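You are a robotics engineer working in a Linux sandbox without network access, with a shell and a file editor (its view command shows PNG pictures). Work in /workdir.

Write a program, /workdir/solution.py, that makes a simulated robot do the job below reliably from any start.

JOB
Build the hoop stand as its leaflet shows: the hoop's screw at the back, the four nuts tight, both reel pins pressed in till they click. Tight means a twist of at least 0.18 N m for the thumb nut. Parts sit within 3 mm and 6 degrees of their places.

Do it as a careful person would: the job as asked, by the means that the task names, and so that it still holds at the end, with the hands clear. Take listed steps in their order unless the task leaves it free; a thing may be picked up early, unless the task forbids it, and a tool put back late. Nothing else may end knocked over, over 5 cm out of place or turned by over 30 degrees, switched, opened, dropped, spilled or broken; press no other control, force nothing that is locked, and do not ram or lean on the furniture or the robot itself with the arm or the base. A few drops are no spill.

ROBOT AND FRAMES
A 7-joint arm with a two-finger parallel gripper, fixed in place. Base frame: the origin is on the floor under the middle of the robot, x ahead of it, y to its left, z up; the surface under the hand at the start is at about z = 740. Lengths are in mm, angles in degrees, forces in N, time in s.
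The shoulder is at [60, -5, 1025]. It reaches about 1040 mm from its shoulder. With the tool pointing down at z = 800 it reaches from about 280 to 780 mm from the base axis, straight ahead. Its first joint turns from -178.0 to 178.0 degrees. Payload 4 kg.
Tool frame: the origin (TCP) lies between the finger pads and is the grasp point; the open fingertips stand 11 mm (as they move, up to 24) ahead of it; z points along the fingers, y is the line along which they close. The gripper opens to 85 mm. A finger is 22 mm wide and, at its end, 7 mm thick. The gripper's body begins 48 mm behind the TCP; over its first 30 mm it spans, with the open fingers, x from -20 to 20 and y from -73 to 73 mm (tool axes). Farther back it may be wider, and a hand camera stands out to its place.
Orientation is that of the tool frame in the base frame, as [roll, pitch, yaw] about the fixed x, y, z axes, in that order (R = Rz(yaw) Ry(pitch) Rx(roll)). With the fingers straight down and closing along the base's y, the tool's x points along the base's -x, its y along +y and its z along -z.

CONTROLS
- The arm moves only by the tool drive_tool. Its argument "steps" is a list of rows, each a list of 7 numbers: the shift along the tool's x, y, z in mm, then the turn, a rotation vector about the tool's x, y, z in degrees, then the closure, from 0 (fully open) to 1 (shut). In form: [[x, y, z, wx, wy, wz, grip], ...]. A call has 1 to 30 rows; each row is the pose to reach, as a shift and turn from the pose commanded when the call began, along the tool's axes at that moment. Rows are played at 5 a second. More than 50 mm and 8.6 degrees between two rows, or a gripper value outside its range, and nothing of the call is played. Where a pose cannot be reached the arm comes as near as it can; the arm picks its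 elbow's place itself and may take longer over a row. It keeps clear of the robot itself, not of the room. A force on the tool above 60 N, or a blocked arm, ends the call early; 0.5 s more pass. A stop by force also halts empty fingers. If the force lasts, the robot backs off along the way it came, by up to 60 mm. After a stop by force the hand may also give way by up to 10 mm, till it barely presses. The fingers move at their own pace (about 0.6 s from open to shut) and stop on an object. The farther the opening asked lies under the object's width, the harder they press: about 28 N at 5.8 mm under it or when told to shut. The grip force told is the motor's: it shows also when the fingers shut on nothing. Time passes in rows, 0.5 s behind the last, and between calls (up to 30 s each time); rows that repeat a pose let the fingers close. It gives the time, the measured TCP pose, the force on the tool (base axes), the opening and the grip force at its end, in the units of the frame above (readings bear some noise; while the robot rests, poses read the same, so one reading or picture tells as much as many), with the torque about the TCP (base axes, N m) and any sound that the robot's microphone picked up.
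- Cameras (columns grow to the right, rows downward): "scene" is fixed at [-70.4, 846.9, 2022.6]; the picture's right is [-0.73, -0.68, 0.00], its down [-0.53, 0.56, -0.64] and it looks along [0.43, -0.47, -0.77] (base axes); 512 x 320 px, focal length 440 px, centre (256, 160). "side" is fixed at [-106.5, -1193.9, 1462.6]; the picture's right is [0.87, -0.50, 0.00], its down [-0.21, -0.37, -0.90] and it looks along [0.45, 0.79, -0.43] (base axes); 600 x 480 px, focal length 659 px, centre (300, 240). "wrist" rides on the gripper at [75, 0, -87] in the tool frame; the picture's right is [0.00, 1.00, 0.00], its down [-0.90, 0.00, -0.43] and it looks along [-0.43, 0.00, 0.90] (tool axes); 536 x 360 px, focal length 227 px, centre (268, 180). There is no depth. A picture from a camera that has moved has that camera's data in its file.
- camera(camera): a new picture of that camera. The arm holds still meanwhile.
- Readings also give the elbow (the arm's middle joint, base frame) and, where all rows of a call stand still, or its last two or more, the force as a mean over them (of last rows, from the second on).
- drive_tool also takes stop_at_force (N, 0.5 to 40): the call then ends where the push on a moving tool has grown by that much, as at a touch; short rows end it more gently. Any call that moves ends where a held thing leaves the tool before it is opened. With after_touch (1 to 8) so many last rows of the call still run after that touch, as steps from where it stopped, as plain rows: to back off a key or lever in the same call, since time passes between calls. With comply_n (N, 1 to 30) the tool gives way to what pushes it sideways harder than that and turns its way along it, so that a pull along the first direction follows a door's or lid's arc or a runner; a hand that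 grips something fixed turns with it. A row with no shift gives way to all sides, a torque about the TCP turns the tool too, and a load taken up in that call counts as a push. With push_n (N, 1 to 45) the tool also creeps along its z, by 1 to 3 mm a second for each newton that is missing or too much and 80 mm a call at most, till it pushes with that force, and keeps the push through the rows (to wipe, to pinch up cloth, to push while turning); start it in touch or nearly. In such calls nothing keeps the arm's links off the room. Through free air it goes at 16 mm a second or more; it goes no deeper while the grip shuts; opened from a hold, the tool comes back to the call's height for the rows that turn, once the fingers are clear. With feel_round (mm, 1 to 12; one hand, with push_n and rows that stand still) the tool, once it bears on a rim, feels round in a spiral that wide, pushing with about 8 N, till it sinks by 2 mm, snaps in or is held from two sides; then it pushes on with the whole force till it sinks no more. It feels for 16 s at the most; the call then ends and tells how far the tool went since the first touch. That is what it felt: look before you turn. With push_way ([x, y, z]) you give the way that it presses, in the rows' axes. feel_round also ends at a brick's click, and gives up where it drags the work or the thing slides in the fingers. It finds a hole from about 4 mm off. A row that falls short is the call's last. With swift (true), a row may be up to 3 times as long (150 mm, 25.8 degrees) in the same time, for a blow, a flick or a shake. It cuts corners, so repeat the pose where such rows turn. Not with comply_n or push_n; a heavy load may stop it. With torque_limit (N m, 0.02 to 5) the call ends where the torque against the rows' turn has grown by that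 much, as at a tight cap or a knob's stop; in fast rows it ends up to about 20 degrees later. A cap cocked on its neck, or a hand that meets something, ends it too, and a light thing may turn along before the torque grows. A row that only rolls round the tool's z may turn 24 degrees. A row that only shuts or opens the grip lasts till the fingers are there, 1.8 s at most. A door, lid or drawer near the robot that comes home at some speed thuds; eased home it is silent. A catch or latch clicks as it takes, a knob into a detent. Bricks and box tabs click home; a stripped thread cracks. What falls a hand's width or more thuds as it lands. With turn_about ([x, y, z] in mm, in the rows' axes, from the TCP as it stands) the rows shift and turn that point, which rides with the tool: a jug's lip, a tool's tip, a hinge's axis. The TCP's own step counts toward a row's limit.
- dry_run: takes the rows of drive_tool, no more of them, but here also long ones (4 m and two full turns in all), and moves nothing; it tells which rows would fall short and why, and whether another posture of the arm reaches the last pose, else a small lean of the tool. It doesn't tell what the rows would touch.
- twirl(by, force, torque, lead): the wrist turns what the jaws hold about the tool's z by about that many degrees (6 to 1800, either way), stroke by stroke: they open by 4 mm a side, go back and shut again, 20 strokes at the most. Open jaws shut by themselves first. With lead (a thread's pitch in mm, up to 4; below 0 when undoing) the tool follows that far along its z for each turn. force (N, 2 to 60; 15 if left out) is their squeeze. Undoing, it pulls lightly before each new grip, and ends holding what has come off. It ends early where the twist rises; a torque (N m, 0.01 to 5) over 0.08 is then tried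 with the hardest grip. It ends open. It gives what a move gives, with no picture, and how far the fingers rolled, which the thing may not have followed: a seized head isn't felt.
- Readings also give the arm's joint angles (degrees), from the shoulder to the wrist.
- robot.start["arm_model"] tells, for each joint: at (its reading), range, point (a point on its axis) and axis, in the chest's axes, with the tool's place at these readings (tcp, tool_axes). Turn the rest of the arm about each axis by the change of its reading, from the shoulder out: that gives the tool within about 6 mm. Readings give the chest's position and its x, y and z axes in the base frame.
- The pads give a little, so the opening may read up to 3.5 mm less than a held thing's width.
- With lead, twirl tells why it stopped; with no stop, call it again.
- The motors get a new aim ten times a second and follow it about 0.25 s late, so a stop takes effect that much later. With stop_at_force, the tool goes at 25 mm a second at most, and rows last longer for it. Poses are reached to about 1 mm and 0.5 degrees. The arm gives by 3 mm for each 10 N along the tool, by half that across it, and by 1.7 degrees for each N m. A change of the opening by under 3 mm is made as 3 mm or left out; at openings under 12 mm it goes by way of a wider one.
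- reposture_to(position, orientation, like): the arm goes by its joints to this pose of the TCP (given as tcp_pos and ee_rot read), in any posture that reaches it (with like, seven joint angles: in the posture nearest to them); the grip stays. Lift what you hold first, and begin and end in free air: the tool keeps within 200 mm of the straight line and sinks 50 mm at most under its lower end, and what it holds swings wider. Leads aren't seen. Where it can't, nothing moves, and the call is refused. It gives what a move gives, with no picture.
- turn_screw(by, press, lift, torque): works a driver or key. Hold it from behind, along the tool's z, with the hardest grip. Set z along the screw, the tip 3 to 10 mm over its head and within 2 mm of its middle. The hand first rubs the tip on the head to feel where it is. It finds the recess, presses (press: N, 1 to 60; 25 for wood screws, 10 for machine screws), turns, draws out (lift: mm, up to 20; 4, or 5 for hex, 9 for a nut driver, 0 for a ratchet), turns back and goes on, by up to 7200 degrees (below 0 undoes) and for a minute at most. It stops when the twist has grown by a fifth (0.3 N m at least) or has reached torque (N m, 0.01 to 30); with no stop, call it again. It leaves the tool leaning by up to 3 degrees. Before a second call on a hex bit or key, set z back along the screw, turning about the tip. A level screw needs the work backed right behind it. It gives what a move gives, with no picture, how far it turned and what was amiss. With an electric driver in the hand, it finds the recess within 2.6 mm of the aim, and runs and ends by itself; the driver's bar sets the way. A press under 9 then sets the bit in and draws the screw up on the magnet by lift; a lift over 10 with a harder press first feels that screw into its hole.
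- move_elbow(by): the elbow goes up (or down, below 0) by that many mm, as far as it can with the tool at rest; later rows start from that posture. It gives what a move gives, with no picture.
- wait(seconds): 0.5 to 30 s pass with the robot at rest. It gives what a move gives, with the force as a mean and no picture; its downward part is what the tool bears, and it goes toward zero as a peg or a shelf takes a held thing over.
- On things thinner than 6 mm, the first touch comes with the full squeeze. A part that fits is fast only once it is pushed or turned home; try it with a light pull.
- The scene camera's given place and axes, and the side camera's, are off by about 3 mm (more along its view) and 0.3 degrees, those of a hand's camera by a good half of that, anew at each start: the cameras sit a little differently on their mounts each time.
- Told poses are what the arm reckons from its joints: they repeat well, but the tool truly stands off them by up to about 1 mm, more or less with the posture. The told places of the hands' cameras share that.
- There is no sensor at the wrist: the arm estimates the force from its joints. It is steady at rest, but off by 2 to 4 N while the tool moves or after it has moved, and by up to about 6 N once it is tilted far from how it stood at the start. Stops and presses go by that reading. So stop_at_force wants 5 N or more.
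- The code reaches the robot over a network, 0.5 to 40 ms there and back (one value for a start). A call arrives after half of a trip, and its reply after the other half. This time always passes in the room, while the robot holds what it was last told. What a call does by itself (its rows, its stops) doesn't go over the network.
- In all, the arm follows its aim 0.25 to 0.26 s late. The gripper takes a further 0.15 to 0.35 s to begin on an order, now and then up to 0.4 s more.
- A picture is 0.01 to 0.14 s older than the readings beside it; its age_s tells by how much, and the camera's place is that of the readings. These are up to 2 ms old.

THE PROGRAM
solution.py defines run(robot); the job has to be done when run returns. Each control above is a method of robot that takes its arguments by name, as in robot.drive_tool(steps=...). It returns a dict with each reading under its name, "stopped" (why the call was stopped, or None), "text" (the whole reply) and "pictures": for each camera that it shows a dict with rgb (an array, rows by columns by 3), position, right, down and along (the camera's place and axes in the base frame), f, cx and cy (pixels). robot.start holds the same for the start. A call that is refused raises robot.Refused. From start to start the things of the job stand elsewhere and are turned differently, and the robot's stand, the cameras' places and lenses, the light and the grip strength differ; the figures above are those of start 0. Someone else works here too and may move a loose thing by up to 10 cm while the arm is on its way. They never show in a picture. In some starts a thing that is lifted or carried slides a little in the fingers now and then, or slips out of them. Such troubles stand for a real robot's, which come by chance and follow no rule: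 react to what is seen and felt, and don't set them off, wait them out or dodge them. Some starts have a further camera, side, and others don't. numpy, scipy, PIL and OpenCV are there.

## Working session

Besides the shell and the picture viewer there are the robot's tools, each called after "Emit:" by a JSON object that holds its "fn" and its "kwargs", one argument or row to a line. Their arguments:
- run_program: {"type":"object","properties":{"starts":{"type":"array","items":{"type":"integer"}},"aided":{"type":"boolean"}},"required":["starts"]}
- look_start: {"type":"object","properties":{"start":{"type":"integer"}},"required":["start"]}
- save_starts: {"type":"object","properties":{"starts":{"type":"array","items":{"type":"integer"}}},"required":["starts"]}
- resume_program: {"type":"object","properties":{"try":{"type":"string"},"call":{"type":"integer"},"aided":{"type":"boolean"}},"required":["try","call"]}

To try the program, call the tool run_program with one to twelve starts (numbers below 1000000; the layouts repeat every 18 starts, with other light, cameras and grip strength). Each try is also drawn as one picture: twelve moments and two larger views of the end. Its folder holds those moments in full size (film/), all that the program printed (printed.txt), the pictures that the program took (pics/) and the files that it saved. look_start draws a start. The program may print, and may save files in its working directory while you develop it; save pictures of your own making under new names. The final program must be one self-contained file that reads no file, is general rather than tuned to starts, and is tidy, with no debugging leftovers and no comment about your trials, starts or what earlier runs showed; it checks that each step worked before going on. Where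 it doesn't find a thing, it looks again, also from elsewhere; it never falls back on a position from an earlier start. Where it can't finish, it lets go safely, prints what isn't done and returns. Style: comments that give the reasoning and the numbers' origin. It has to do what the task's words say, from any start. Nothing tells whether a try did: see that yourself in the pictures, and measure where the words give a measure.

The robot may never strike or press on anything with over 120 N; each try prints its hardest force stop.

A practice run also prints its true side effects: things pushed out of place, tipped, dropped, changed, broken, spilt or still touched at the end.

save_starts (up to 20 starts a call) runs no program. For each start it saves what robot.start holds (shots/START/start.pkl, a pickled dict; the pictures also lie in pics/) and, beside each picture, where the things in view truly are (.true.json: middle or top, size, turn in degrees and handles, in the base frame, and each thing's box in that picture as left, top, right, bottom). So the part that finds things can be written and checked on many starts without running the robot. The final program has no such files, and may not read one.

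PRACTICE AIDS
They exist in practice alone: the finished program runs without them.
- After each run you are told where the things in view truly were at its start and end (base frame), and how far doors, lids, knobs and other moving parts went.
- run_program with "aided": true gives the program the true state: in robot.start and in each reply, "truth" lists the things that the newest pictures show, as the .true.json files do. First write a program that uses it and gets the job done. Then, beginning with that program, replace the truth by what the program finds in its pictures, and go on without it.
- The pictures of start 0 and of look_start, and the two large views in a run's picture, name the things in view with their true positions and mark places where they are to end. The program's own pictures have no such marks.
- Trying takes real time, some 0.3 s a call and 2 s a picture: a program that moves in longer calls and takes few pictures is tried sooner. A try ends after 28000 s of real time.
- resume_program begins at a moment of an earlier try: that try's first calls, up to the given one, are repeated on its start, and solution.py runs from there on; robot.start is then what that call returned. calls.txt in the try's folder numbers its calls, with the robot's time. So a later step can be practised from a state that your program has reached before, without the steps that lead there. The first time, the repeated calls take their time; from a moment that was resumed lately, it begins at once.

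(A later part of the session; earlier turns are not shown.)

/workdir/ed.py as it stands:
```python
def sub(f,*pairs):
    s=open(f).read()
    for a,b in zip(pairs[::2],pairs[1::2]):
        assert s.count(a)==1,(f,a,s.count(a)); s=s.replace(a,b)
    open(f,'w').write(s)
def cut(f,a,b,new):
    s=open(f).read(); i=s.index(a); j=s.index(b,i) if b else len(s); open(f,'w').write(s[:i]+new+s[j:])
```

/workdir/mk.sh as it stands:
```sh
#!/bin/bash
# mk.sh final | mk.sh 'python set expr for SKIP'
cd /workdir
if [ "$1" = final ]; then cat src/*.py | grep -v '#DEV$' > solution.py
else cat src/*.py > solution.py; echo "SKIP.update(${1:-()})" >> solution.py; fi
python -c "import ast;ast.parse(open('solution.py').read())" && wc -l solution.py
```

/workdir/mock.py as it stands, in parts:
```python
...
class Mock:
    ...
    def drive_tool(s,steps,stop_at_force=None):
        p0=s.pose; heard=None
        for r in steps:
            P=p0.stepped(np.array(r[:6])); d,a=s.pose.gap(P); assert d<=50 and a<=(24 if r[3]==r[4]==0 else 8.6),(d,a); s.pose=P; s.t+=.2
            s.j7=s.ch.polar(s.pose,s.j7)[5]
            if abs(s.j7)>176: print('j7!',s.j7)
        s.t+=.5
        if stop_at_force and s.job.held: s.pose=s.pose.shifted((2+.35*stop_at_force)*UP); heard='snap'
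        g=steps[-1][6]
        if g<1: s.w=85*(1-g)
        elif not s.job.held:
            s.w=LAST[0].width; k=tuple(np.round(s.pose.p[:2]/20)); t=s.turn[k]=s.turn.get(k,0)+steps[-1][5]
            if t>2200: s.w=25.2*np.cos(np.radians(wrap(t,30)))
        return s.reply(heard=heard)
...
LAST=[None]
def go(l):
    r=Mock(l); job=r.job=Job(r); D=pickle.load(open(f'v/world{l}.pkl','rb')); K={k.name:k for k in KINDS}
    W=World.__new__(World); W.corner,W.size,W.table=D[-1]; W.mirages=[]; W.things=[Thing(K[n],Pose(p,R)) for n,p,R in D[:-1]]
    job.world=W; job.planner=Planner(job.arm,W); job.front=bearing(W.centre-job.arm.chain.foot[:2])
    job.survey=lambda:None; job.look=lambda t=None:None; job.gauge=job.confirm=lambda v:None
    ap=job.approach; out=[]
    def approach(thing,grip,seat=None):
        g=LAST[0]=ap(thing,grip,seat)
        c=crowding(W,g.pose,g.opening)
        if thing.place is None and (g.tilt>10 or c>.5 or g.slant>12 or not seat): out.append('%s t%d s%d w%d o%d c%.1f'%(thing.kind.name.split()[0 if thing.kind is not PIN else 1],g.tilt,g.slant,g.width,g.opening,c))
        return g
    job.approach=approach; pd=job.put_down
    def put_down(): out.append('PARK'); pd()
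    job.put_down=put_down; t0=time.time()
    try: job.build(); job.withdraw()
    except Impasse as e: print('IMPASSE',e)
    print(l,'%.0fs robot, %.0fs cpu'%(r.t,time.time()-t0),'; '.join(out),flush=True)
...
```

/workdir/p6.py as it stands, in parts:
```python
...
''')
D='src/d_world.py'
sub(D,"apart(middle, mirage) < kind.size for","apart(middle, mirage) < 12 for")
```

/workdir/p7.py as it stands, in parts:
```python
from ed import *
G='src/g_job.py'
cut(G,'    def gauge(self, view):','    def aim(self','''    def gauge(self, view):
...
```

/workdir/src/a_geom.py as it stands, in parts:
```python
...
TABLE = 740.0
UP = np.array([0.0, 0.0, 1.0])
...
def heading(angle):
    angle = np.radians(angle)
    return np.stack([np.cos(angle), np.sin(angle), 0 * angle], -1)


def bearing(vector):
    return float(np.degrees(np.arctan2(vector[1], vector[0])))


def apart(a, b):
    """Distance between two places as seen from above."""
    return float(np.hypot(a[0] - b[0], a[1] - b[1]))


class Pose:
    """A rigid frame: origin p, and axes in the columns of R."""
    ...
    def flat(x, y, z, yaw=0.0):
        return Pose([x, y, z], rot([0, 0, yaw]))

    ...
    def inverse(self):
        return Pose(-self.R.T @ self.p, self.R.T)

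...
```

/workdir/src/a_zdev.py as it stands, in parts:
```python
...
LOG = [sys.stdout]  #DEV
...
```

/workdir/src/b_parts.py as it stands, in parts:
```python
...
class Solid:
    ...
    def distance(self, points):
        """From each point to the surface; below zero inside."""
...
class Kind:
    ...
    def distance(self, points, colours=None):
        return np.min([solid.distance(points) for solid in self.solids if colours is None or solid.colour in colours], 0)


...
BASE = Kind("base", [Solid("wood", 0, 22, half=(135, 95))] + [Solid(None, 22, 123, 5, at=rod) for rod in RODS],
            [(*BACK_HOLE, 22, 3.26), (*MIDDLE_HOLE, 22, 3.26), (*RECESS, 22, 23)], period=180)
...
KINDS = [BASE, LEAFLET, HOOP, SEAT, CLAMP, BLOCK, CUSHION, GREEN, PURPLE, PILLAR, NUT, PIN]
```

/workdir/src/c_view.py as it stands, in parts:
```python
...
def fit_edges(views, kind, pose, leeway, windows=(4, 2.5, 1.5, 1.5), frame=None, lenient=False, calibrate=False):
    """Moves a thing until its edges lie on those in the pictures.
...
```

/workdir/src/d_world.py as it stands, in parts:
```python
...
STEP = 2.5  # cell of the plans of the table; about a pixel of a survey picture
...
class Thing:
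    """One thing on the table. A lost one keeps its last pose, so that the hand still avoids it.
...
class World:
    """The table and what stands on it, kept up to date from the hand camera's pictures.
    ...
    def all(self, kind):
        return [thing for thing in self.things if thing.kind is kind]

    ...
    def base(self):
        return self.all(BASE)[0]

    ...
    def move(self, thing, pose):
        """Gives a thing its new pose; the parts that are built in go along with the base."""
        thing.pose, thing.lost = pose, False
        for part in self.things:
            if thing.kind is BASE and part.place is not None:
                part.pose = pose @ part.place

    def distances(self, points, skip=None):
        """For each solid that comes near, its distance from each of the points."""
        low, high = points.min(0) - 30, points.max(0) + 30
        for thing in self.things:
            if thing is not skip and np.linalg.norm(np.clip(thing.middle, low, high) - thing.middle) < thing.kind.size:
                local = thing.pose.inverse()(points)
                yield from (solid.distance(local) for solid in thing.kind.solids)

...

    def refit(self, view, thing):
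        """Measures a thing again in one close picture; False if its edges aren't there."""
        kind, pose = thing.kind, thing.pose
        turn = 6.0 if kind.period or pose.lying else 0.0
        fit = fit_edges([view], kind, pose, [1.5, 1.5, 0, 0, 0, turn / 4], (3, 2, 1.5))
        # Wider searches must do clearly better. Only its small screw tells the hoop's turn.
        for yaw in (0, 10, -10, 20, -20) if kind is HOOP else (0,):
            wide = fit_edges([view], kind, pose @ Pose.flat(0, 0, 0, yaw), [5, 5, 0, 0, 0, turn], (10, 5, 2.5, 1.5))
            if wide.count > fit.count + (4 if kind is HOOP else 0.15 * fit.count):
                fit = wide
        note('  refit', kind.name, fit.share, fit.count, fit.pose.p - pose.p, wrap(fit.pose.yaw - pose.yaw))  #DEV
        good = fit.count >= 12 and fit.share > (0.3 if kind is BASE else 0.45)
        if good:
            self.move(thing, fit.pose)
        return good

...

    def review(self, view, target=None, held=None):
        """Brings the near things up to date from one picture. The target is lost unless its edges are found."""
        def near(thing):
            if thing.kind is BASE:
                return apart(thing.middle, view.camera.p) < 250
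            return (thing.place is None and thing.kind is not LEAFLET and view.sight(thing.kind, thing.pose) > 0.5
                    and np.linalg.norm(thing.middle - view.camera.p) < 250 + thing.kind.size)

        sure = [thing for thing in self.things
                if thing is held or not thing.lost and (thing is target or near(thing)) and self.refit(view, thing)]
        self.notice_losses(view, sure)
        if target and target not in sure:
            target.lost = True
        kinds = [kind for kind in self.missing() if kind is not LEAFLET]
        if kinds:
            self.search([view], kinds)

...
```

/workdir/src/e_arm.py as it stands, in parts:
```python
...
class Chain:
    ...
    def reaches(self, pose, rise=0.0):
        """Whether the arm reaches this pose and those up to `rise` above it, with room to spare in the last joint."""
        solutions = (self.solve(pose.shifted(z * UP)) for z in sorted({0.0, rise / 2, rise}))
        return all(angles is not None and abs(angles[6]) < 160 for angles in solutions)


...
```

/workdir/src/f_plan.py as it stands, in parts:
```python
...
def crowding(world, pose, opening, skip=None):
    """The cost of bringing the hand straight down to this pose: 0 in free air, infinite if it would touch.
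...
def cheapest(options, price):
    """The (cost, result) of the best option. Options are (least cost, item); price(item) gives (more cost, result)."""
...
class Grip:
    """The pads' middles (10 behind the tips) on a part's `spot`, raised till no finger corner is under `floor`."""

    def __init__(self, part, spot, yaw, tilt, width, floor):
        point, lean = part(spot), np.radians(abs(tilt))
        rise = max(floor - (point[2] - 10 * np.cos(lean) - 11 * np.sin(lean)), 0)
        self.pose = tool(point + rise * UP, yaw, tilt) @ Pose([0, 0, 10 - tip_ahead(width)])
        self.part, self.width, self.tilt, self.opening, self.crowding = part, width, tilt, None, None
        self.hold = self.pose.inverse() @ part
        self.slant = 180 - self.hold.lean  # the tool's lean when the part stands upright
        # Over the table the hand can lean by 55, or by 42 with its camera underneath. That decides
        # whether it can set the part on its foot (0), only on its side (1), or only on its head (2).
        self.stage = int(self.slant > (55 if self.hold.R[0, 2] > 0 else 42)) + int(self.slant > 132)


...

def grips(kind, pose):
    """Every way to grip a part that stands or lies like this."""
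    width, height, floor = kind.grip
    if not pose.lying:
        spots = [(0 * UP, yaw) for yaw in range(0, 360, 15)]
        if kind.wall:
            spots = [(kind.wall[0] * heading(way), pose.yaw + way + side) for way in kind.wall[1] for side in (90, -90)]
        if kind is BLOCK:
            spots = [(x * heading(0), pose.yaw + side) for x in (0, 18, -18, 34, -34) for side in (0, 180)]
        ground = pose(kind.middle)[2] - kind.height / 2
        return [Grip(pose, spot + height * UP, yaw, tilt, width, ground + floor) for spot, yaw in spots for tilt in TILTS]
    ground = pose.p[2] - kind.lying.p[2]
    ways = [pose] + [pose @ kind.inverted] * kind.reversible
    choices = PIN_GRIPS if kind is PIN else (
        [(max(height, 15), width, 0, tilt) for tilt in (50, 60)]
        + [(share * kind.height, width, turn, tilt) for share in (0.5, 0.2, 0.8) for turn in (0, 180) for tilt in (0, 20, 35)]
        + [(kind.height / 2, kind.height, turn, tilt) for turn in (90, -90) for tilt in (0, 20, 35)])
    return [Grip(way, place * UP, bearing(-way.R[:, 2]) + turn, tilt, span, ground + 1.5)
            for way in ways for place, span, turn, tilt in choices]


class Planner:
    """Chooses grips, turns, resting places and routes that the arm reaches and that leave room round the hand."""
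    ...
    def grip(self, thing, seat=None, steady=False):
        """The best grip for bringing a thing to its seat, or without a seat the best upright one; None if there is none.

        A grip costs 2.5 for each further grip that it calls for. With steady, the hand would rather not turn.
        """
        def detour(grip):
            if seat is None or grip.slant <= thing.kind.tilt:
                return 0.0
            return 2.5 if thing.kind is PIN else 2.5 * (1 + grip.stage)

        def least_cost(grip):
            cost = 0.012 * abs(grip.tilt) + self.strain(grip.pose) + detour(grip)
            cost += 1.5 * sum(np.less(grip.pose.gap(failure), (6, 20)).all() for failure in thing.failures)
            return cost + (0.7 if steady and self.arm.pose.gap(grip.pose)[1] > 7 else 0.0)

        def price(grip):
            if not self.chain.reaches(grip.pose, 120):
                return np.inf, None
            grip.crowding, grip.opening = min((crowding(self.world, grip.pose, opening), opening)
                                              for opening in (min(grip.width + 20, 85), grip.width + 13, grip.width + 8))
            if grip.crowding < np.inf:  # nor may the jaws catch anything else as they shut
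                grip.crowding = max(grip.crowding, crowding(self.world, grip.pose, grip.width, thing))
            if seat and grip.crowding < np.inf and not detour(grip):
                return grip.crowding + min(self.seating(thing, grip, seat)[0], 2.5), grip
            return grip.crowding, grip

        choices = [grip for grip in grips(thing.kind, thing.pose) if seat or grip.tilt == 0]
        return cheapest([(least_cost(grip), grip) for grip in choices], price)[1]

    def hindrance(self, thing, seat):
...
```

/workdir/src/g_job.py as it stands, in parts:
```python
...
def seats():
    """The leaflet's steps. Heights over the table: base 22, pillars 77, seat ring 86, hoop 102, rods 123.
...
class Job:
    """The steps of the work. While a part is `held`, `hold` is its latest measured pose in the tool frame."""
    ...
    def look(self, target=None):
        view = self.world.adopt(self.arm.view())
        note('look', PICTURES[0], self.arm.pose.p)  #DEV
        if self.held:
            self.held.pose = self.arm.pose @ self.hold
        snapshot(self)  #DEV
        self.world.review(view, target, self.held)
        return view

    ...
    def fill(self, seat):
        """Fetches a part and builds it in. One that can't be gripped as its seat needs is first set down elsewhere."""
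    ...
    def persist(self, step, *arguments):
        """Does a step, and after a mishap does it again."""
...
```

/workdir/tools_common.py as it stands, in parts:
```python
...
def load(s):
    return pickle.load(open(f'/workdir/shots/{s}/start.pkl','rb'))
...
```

```bash
cd /workdir; cat > p8.py <<'P'
from ed import *
F='src/f_plan.py'
sub(F,'''    """The pads' middles (10 behind the tips) on a part's `spot`, raised till no finger corner is under `floor`."""

    def __init__(self, part, spot, yaw, tilt, width, floor):
        point, lean = part(spot), np.radians(abs(tilt))
''','''    """The pads' middles (10 behind the tips) `aside` of a part's `spot`, with no finger corner under `floor`."""

    def __init__(self, part, spot, yaw, tilt, width, floor, aside):
        point, lean = part(spot) + aside * heading(yaw), np.radians(abs(tilt))
''',
'''def grips(kind, pose):
    """Every way to grip a part that stands or lies like this."""
    width, height, floor = kind.grip
    if not pose.lying:
        spots = [(0 * UP, yaw) for yaw in range(0, 360, 15)]
''','''def grips(kind, pose, fine=False):
    """The ways to grip a part that stands or lies like this; if fine, many more, also off the pads' middles."""
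    width, height, floor = kind.grip
    asides = (0, 6, -6) if fine and not kind.wall else (0,)
    if not pose.lying:
        spots = [(0 * UP, yaw) for yaw in range(0, 360, 5 if fine else 15)]
''',
'''        return [Grip(pose, spot + height * UP, yaw, tilt, width, ground + floor) for spot, yaw in spots for tilt in TILTS]
''','''        return [Grip(pose, spot + height * UP, yaw, tilt, width, ground + floor, aside)
                for spot, yaw in spots for tilt in TILTS for aside in asides]
''',
'''    return [Grip(way, place * UP, bearing(-way.R[:, 2]) + turn, tilt, span, ground + 1.5)
            for way in ways for place, span, turn, tilt in choices]
''','''    if fine:
        choices = [(*spot, tilt) for spot in sorted({choice[:3] for choice in choices}) for tilt in TILTS + (-32,)]
    return [Grip(way, place * UP, bearing(-way.R[:, 2]) + turn, tilt, span, ground + 1.5, aside)
            for way in ways for place, span, turn, tilt in choices for aside in asides]
''',
'''            if not self.chain.reaches(grip.pose, 120):
                return np.inf, None
            grip.crowding''','''            if crowding(self.world, grip.pose, grip.width + 8) == np.inf or not self.chain.reaches(grip.pose, 120):
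                return np.inf, None
            grip.crowding''',
'''        choices = [grip for grip in grips(thing.kind, thing.pose) if seat or grip.tilt == 0]
        return cheapest([(least_cost(grip), grip) for grip in choices], price)[1]
''','''        def best(fine):
            choices = [grip for grip in grips(thing.kind, thing.pose, fine) if seat or grip.tilt == 0]
            return cheapest([(least_cost(grip), grip) for grip in choices], price)[1]

        return best(False) or best(True)
''')
D='src/d_world.py'
sub(D,'''    def refit(self, view, thing):
        """Measures a thing again in one close picture; False if its edges aren't there."""
        kind, pose = thing.kind, thing.pose
        turn = 6.0 if kind.period or pose.lying else 0.0
        fit = fit_edges([view], kind, pose, [1.5, 1.5, 0, 0, 0, turn / 4], (3, 2, 1.5))
''','''    def refit(self, view, thing, leaning):
        """Measures a thing again in one close picture; False if its edges aren't there.

        A leaning hand's camera is not quite at its told height, which must not pass for a shift of the base.
        """
        kind, pose = thing.kind, thing.pose
        turn, rise = 6.0 if kind.period or pose.lying else 0.0, 2.0 if leaning and kind is BASE else 0.0
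        fit = fit_edges([view], kind, pose, [1.5, 1.5, rise, 0, 0, turn / 4], (3, 2, 1.5))
''',
'''[5, 5, 0, 0, 0, turn], (10, 5, 2.5, 1.5))''','''[5, 5, rise, 0, 0, turn], (10, 5, 2.5, 1.5))''',
'''            self.move(thing, fit.pose)
        return good''','''            self.move(thing, Pose([*fit.pose.p[:2], pose.p[2]], fit.pose.R))
        return good''',
'''    def review(self, view, target=None, held=None):''','''    def review(self, view, target, held, leaning):''',
'''        sure = [thing for thing in self.things
                if thing is held or not thing.lost and (thing is target or near(thing)) and self.refit(view, thing)]''',
'''        sure = [thing for thing in self.things if thing is held
                or not thing.lost and (thing is target or near(thing)) and self.refit(view, thing, leaning)]''')
sub('src/g_job.py','self.world.review(view, target, self.held)','self.world.review(view, target, self.held, leaning=self.arm.pose.lean < 150)')
P
python p8.py; cat > mock3.py <<'P'
# fallen part near the built stand: mock3.py 'kind' s|l|i N [offset]
from mock import *
import mock
def go(l,name,how,seed):
    rng=np.random.default_rng(seed)
    r=Mock(l); job=r.job=Job(r); D=pickle.load(open(f'v/world{l}.pkl','rb')); K={k.name:k for k in KINDS}
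    W=World.__new__(World); W.corner,W.size,W.table=D[-1]; W.mirages=[]; W.things=[Thing(K[n],Pose(p,R)) for n,p,R in D[:-1]]
    job.world=W; job.planner=Planner(job.arm,W); job.front=bearing(W.centre-job.arm.chain.foot[:2])
    kind=K[name]; seat=[s for s in job.seats if s.kind is kind][-1]
    for s in job.seats[:job.seats.index(seat)]:
        t=[t for t in W.all(s.kind) if t.place is None][0]; t.place=s.pose; t.pose=W.base.pose@s.pose; s.part=t
    t=[t for t in W.all(kind) if t.place is None][0]; W.things.remove(t)
    cells=np.argwhere(cv2.erode(W.table,np.ones((15,15),np.uint8)))
    while True:
        c=cells[rng.integers(len(cells))][::-1]*STEP+W.corner
        P=Pose.flat(*c,TABLE,rng.uniform(0,360))@{'l':kind.lying,'i':kind.inverted,'s':Pose(0*UP)}[how]
        near=min((d.min() for d in W.distances(P(kind.points))),default=99)
        nb=BASE.distance(W.base.pose.inverse()(P(kind.points))).min()
        if 0<near and nb<15 and 330<apart(c,job.arm.chain.foot)<800: break
    t.pose=P; W.things.append(t)
    job.look=lambda t=None:None; job.gauge=job.confirm=lambda v:None; job.find=lambda k:[x for x in W.all(k) if x.place is None]
    ap=job.approach; out=[]
    def approach(thing,grip,seat=None):
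        g=LAST[0]=ap(thing,grip,seat); out.append('%s t%d s%d w%d c%.1f'%(thing.kind.name[:5],g.tilt,g.slant,g.width,g.crowding)); return g
    job.approach=approach; t0=time.time(); job.persist.__func__
    import io,contextlib
    with contextlib.redirect_stdout(io.StringIO()) as o:
        try: job.fill(seat); res='ok'
        except (Impasse,Trouble) as e: res='FAIL '+str(e)[:30]
    print(l,name,how,'r%d near%.1f'%(apart(c,job.arm.chain.foot),nb),W.base.pose.inverse()(t.middle)[:2].round(),res,'%.0fcpu'%(time.time()-t0),'; '.join(out[:4]),flush=True)
LOG[0]=None
for i in range(int(sys.argv[3])): go([0,1,2,3,4,5,6,7,8,9,10,11,12,13,14,17][i%16],sys.argv[1],sys.argv[2],i)
P
nproc; export OMP_NUM_THREADS=1; for a in "thumb nut:s" "thumb nut:l" "reel pin:l" "pillar:l"; do timeout 500 python mock3.py "${a%:*}" ${a#*:} 10 > "/tmp/m3_$a.txt" 2>&1 & done; wait; cat /tmp/m3_*.txt
```

```text
2
0 pillar l r576 near14.9 [ 20. -60.] ok 1cpu pilla t0 s89 w24 c0.1; pilla t50 s40 w24 c0.1; pilla t0 s0 w24 c0.1
1 pillar l r458 near14.4 [ 20. -60.] ok 2cpu pin b t0 s0 w50 c0.1; pilla t50 s40 w24 c1.4; pilla t0 s0 w24 c0.1
2 pillar l r529 near2.0 [142. -90.] FAIL there is no room to grip a pil 4cpu 
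3 pillar l r593 near10.2 [ 20. -60.] ok 1cpu pilla t0 s89 w24 c0.1; pilla t50 s39 w24 c0.1; pilla t0 s0 w24 c0.1
4 pillar l r348 near8.4 [ 20. -60.] ok 2cpu pilla t0 s90 w24 c0.4; pilla t50 s40 w24 c0.1; pilla t0 s0 w24 c0.1
5 pillar l r632 near7.9 [ 20. -60.] ok 2cpu pilla t0 s90 w55 c0.9; pilla t50 s40 w24 c0.1; pilla t0 s0 w24 c0.1
6 pillar l r636 near0.9 [ 20. -60.] ok 5cpu pilla t0 s89 w24 c2.2; pilla t50 s40 w24 c0.2; pilla t10 s10 w24 c0.1
7 pillar l r631 near4.2 [ 20. -60.] ok 1cpu pilla t0 s89 w24 c0.1; pilla t50 s40 w24 c0.1; pilla t0 s0 w24 c0.1
8 pillar l r687 near7.3 [ 20. -60.] ok 4cpu pilla t0 s90 w55 c4.9; pilla t50 s39 w24 c0.1; pilla t0 s0 w24 c0.1
9 pillar l r415 near3.9 [ 20. -60.] ok 1cpu pilla t20 s70 w24 c0.9; pilla t50 s40 w24 c0.4; pilla t0 s0 w24 c0.1
0 reel pin l r429 near8.6 [100.   8.] ok 6cpu pin b t0 s0 w50 c0.1; reel  t60 s93 w70 c0.8; reel  t50 s47 w6 c0.1
1 reel pin l r649 near2.4 [100.   8.] ok 2cpu reel  t0 s96 w6 c5.2; reel  t50 s47 w6 c0.1
2 reel pin l r529 near1.7 [100.   8.] ok 1cpu reel  t0 s96 w70 c0.3; reel  t50 s47 w6 c0.1
3 reel pin l r366 near2.5 [  32. -105.] FAIL there is no room to grip a ree 2cpu 
4 reel pin l r526 near6.1 [100.   8.] ok 1cpu reel  t0 s96 w18 c1.9; reel  t50 s47 w6 c0.3
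5 reel pin l r560 near12.0 [100.   8.] ok 2cpu reel  t0 s96 w18 c0.1; reel  t50 s47 w6 c0.1
6 reel pin l r647 near8.9 [100.   8.] ok 8cpu reel  t10 s106 w18 c1.9; reel  t50 s47 w6 c0.1
7 reel pin l r633 near14.8 [100.   8.] ok 4cpu reel  t0 s96 w6 c0.1; reel  t50 s47 w6 c0.1
8 reel pin l r687 near2.2 [-119.  119.] FAIL there is no room to grip a ree 1cpu 
9 reel pin l r457 near14.7 [100.   8.] ok 1cpu reel  t0 s96 w6 c0.3; reel  t50 s47 w6 c0.1
0 thumb nut l r556 near13.5 [ 20. -60.] ok 2cpu thumb t-10 s99 w25 c0.1; thumb t50 s40 w25 c0.1; thumb t0 s0 w25 c0.1
1 thumb nut l r535 near1.3 [150. -12.] FAIL there is no room to grip a thu 1cpu 
2 thumb nut l r698 near0.7 [-13. 107.] FAIL there is no room to grip a thu 1cpu 
3 thumb nut l r595 near6.3 [ 20. -60.] ok 4cpu thumb t25 s64 w25 c1.6; thumb t50 s40 w25 c0.2; thumb t0 s0 w25 c0.3
4 thumb nut l r526 near14.3 [ 20. -60.] ok 1cpu thumb t0 s89 w14 c0.5; thumb t50 s40 w25 c0.1; thumb t0 s0 w25 c0.1
5 thumb nut l r648 near8.1 [ 20. -60.] ok 2cpu thumb t-10 s80 w25 c0.1; thumb t50 s40 w25 c0.1; thumb t0 s0 w25 c0.2
6 thumb nut l r617 near8.8 [-60. 113.] FAIL there is no room to grip a thu 2cpu 
7 thumb nut l r442 near5.8 [ 20. -60.] ok 2cpu thumb t20 s70 w25 c1.0; thumb t50 s39 w25 c0.3; thumb t0 s0 w25 c0.1
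8 thumb nut l r381 near2.4 [  85. -111.] FAIL there is no room to grip a thu 1cpu 
9 thumb nut l r562 near2.0 [-147.    8.] FAIL there is no room to grip a thu 1cpu 
0 thumb nut s r556 near8.5 [ 20. -60.] ok 2cpu thumb t0 s0 w25 c2.6
1 thumb nut s r535 near2.5 [ 20. -60.] ok 1cpu thumb t0 s0 w25 c1.7
2 thumb nut s r698 near0.1 [-13. 107.] FAIL there is no room to grip a thu 10cpu 
3 thumb nut s r595 near3.8 [ 20. -60.] ok 1cpu thumb t0 s0 w25 c1.2
4 thumb nut s r332 near14.7 [ 20. -60.] ok 4cpu thumb t20 s19 w25 c1.8; thumb t0 s0 w25 c0.1
5 thumb nut s r648 near4.3 [ 20. -60.] ok 1cpu thumb t-10 s10 w25 c0.2; thumb t0 s0 w25 c0.2
6 thumb nut s r617 near6.0 [-60. 113.] FAIL there is no room to grip a thu 7cpu 
7 thumb nut s r442 near0.8 [ 20. -60.] ok 1cpu thumb t0 s0 w25 c1.1
8 thumb nut s r381 near4.3 [ 20. -60.] ok 1cpu thumb t0 s0 w25 c3.3
9 thumb nut s r457 near11.6 [ 20. -60.] ok 0cpu thumb t-10 s10 w25 c0.2; thumb t0 s0 w25 c0.1
```

```bash
cd /workdir; export OMP_NUM_THREADS=1; sed -i "s/if t>2200: s.w=25.2\*np.cos(np.radians(wrap(t,30)))/if t>2200: s.w=round(25.2*np.cos(np.radians(wrap(t,30))),1)/" mock.py; (timeout 550 python mock.py 0 1 2 3 4 5 6 7 > /tmp/ma.txt 2>&1 & timeout 550 python mock.py 8 9 10 11 12 13 14 17 > /tmp/mb.txt 2>&1; wait); cut -c1-220 /tmp/ma.txt /tmp/mb.txt; grep -E "SCREW" /tmp/mock0.log | head -8
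```

```text
0 842s robot, 14s cpu clamp t20 s19 w15 o35 c0.1; PARK; pin t0 s96 w70 o85 c0.6; PARK; pin t50 s47 w6 o26 c0.1; pin t50 s47 w6 o26 c0.1
1 832s robot, 10s cpu pin t0 s96 w6 o26 c0.2; PARK; pin t50 s47 w6 o26 c0.1; pin t0 s96 w18 o38 c0.1; PARK; pin t50 s47 w6 o26 c0.2; green t20 s19 w32 o52 c0.1
j7! 180.2867632687642
j7! 177.4799382284391
2 840s robot, 10s cpu pin t0 s96 w6 o26 c0.3; PARK; pin t50 s47 w6 o26 c0.1; pin t0 s0 w50 o70 c0.1; PARK; pin t50 s47 w6 o26 c0.2
3 823s robot, 10s cpu pillar t20 s19 w24 o44 c0.1; PARK; pin t50 s46 w6 o26 c0.1; pin t50 s47 w6 o19 c0.4; green t20 s19 w32 o52 c0.2
4 812s robot, 10s cpu pin t0 s96 w6 o26 c0.1; PARK; pin t50 s47 w6 o26 c0.2
5 820s robot, 9s cpu clamp t20 s19 w15 o35 c0.1; pin t0 s0 w50 o70 c0.1; PARK; pin t0 s96 w18 o38 c0.1; PARK; pin t50 s47 w6 o26 c0.2
6 873s robot, 11s cpu pillar t20 s19 w24 o44 c0.1; PARK; thumb t20 s19 w25 o45 c0.2; PARK; thumb t20 s19 w25 o45 c0.1; PARK; pin t0 s96 w70 o85 c0.3; PARK; pin t50 s46 w6 o26 c0.1; pin t0 s96 w6 o26 c0.2; PARK; pin t50 s
7 847s robot, 10s cpu pillar t20 s19 w24 o44 c0.1; PARK; pin t0 s96 w6 o26 c0.1; PARK; pin t50 s47 w6 o26 c0.1; pin t0 s96 w70 o85 c0.3; PARK; pin t50 s47 w6 o26 c0.1
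8 871s robot, 12s cpu pillar t20 s19 w24 o44 c0.1; PARK; pillar t32 s32 w24 o44 c0.1; PARK; pin t0 s96 w18 o38 c0.3; PARK; pin t50 s47 w6 o26 c0.2; pin t0 s0 w50 o70 c0.1; PARK; pin t0 s96 w18 o38 c0.1; PARK; pin t50 s47
9 868s robot, 12s cpu pillar t20 s19 w24 o44 c0.1; PARK; pillar t20 s19 w24 o44 c0.1; PARK; pin t0 s96 w6 o26 c0.4; PARK; pin t50 s47 w6 o26 c0.1; pin t0 s96 w70 o85 c0.3; PARK; pin t50 s47 w6 o26 c0.1
10 844s robot, 11s cpu pillar t20 s19 w24 o44 c0.1; PARK; pin t0 s96 w6 o26 c0.1; PARK; pin t50 s47 w6 o26 c0.1; pin t0 s96 w6 o26 c0.1; PARK; pin t50 s47 w6 o26 c0.1
11 831s robot, 9s cpu clamp t20 s19 w15 o35 c0.1; pin t0 s96 w70 o85 c0.6; PARK; pin t50 s47 w6 o26 c0.2; pin t0 s96 w70 o85 c0.3; PARK; pin t50 s47 w6 o26 c0.1
12 842s robot, 11s cpu pillar t32 s32 w24 o44 c0.1; PARK; pillar t50 s50 w24 o44 c0.1; PARK; pin t0 s96 w18 o38 c0.1; PARK; pin t50 s47 w6 o26 c0.1
13 830s robot, 15s cpu pillar t25 s25 w24 o44 c0.1; PARK; pin t0 s96 w18 o38 c1.1; PARK; pin t50 s46 w6 o26 c0.2
14 829s robot, 10s cpu clamp t20 s19 w15 o35 c0.1; pin t0 s96 w70 o85 c0.3; PARK; pin t50 s47 w6 o26 c0.2; pin t0 s96 w70 o85 c0.3; PARK; pin t50 s46 w6 o26 c0.2; green t20 s19 w32 o52 c0.1
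17 863s robot, 10s cpu pillar t20 s19 w24 o44 c0.1; PARK; clamp t20 s19 w15 o35 c0.1; thumb t0 s0 w25 o45 c0.5; pin t0 s0 w50 o70 c1.2; PARK; pin t0 s96 w18 o38 c0.2; PARK; pin t50 s47 w6 o26 c0.1; pin t0 s96 w6 o26 c0.1
557 SCREW 2240.00 True 10
594 SCREW 2240.00 True 10
631 SCREW 2240.00 True 10
668 SCREW 2240.00 True 10
688 SCREW 2285.00 True 0
707 SCREW 2285.00 True 0
726 SCREW 2285.00 True 0
536 SCREW 2240.00 True 10
```

```bash
cd /workdir; grep -n -m3 "j7" /tmp/mock0.log | head -3; awk '{for(i=1;i<=NF;i++) if($i=="j3,7" && ($(i+2)>170||$(i+2)<-170)) print}' /tmp/mock0.log | cut -c1-140 | head -5; cp -r src old/src_029; ./mk.sh
```

```text
1       . 1142 drive 1  [459.7, -2.0, 1026.3] [180.0, 0.0, 180.0] F 0 w 44.00 j3,7 0 180   
1680 solution.py
```

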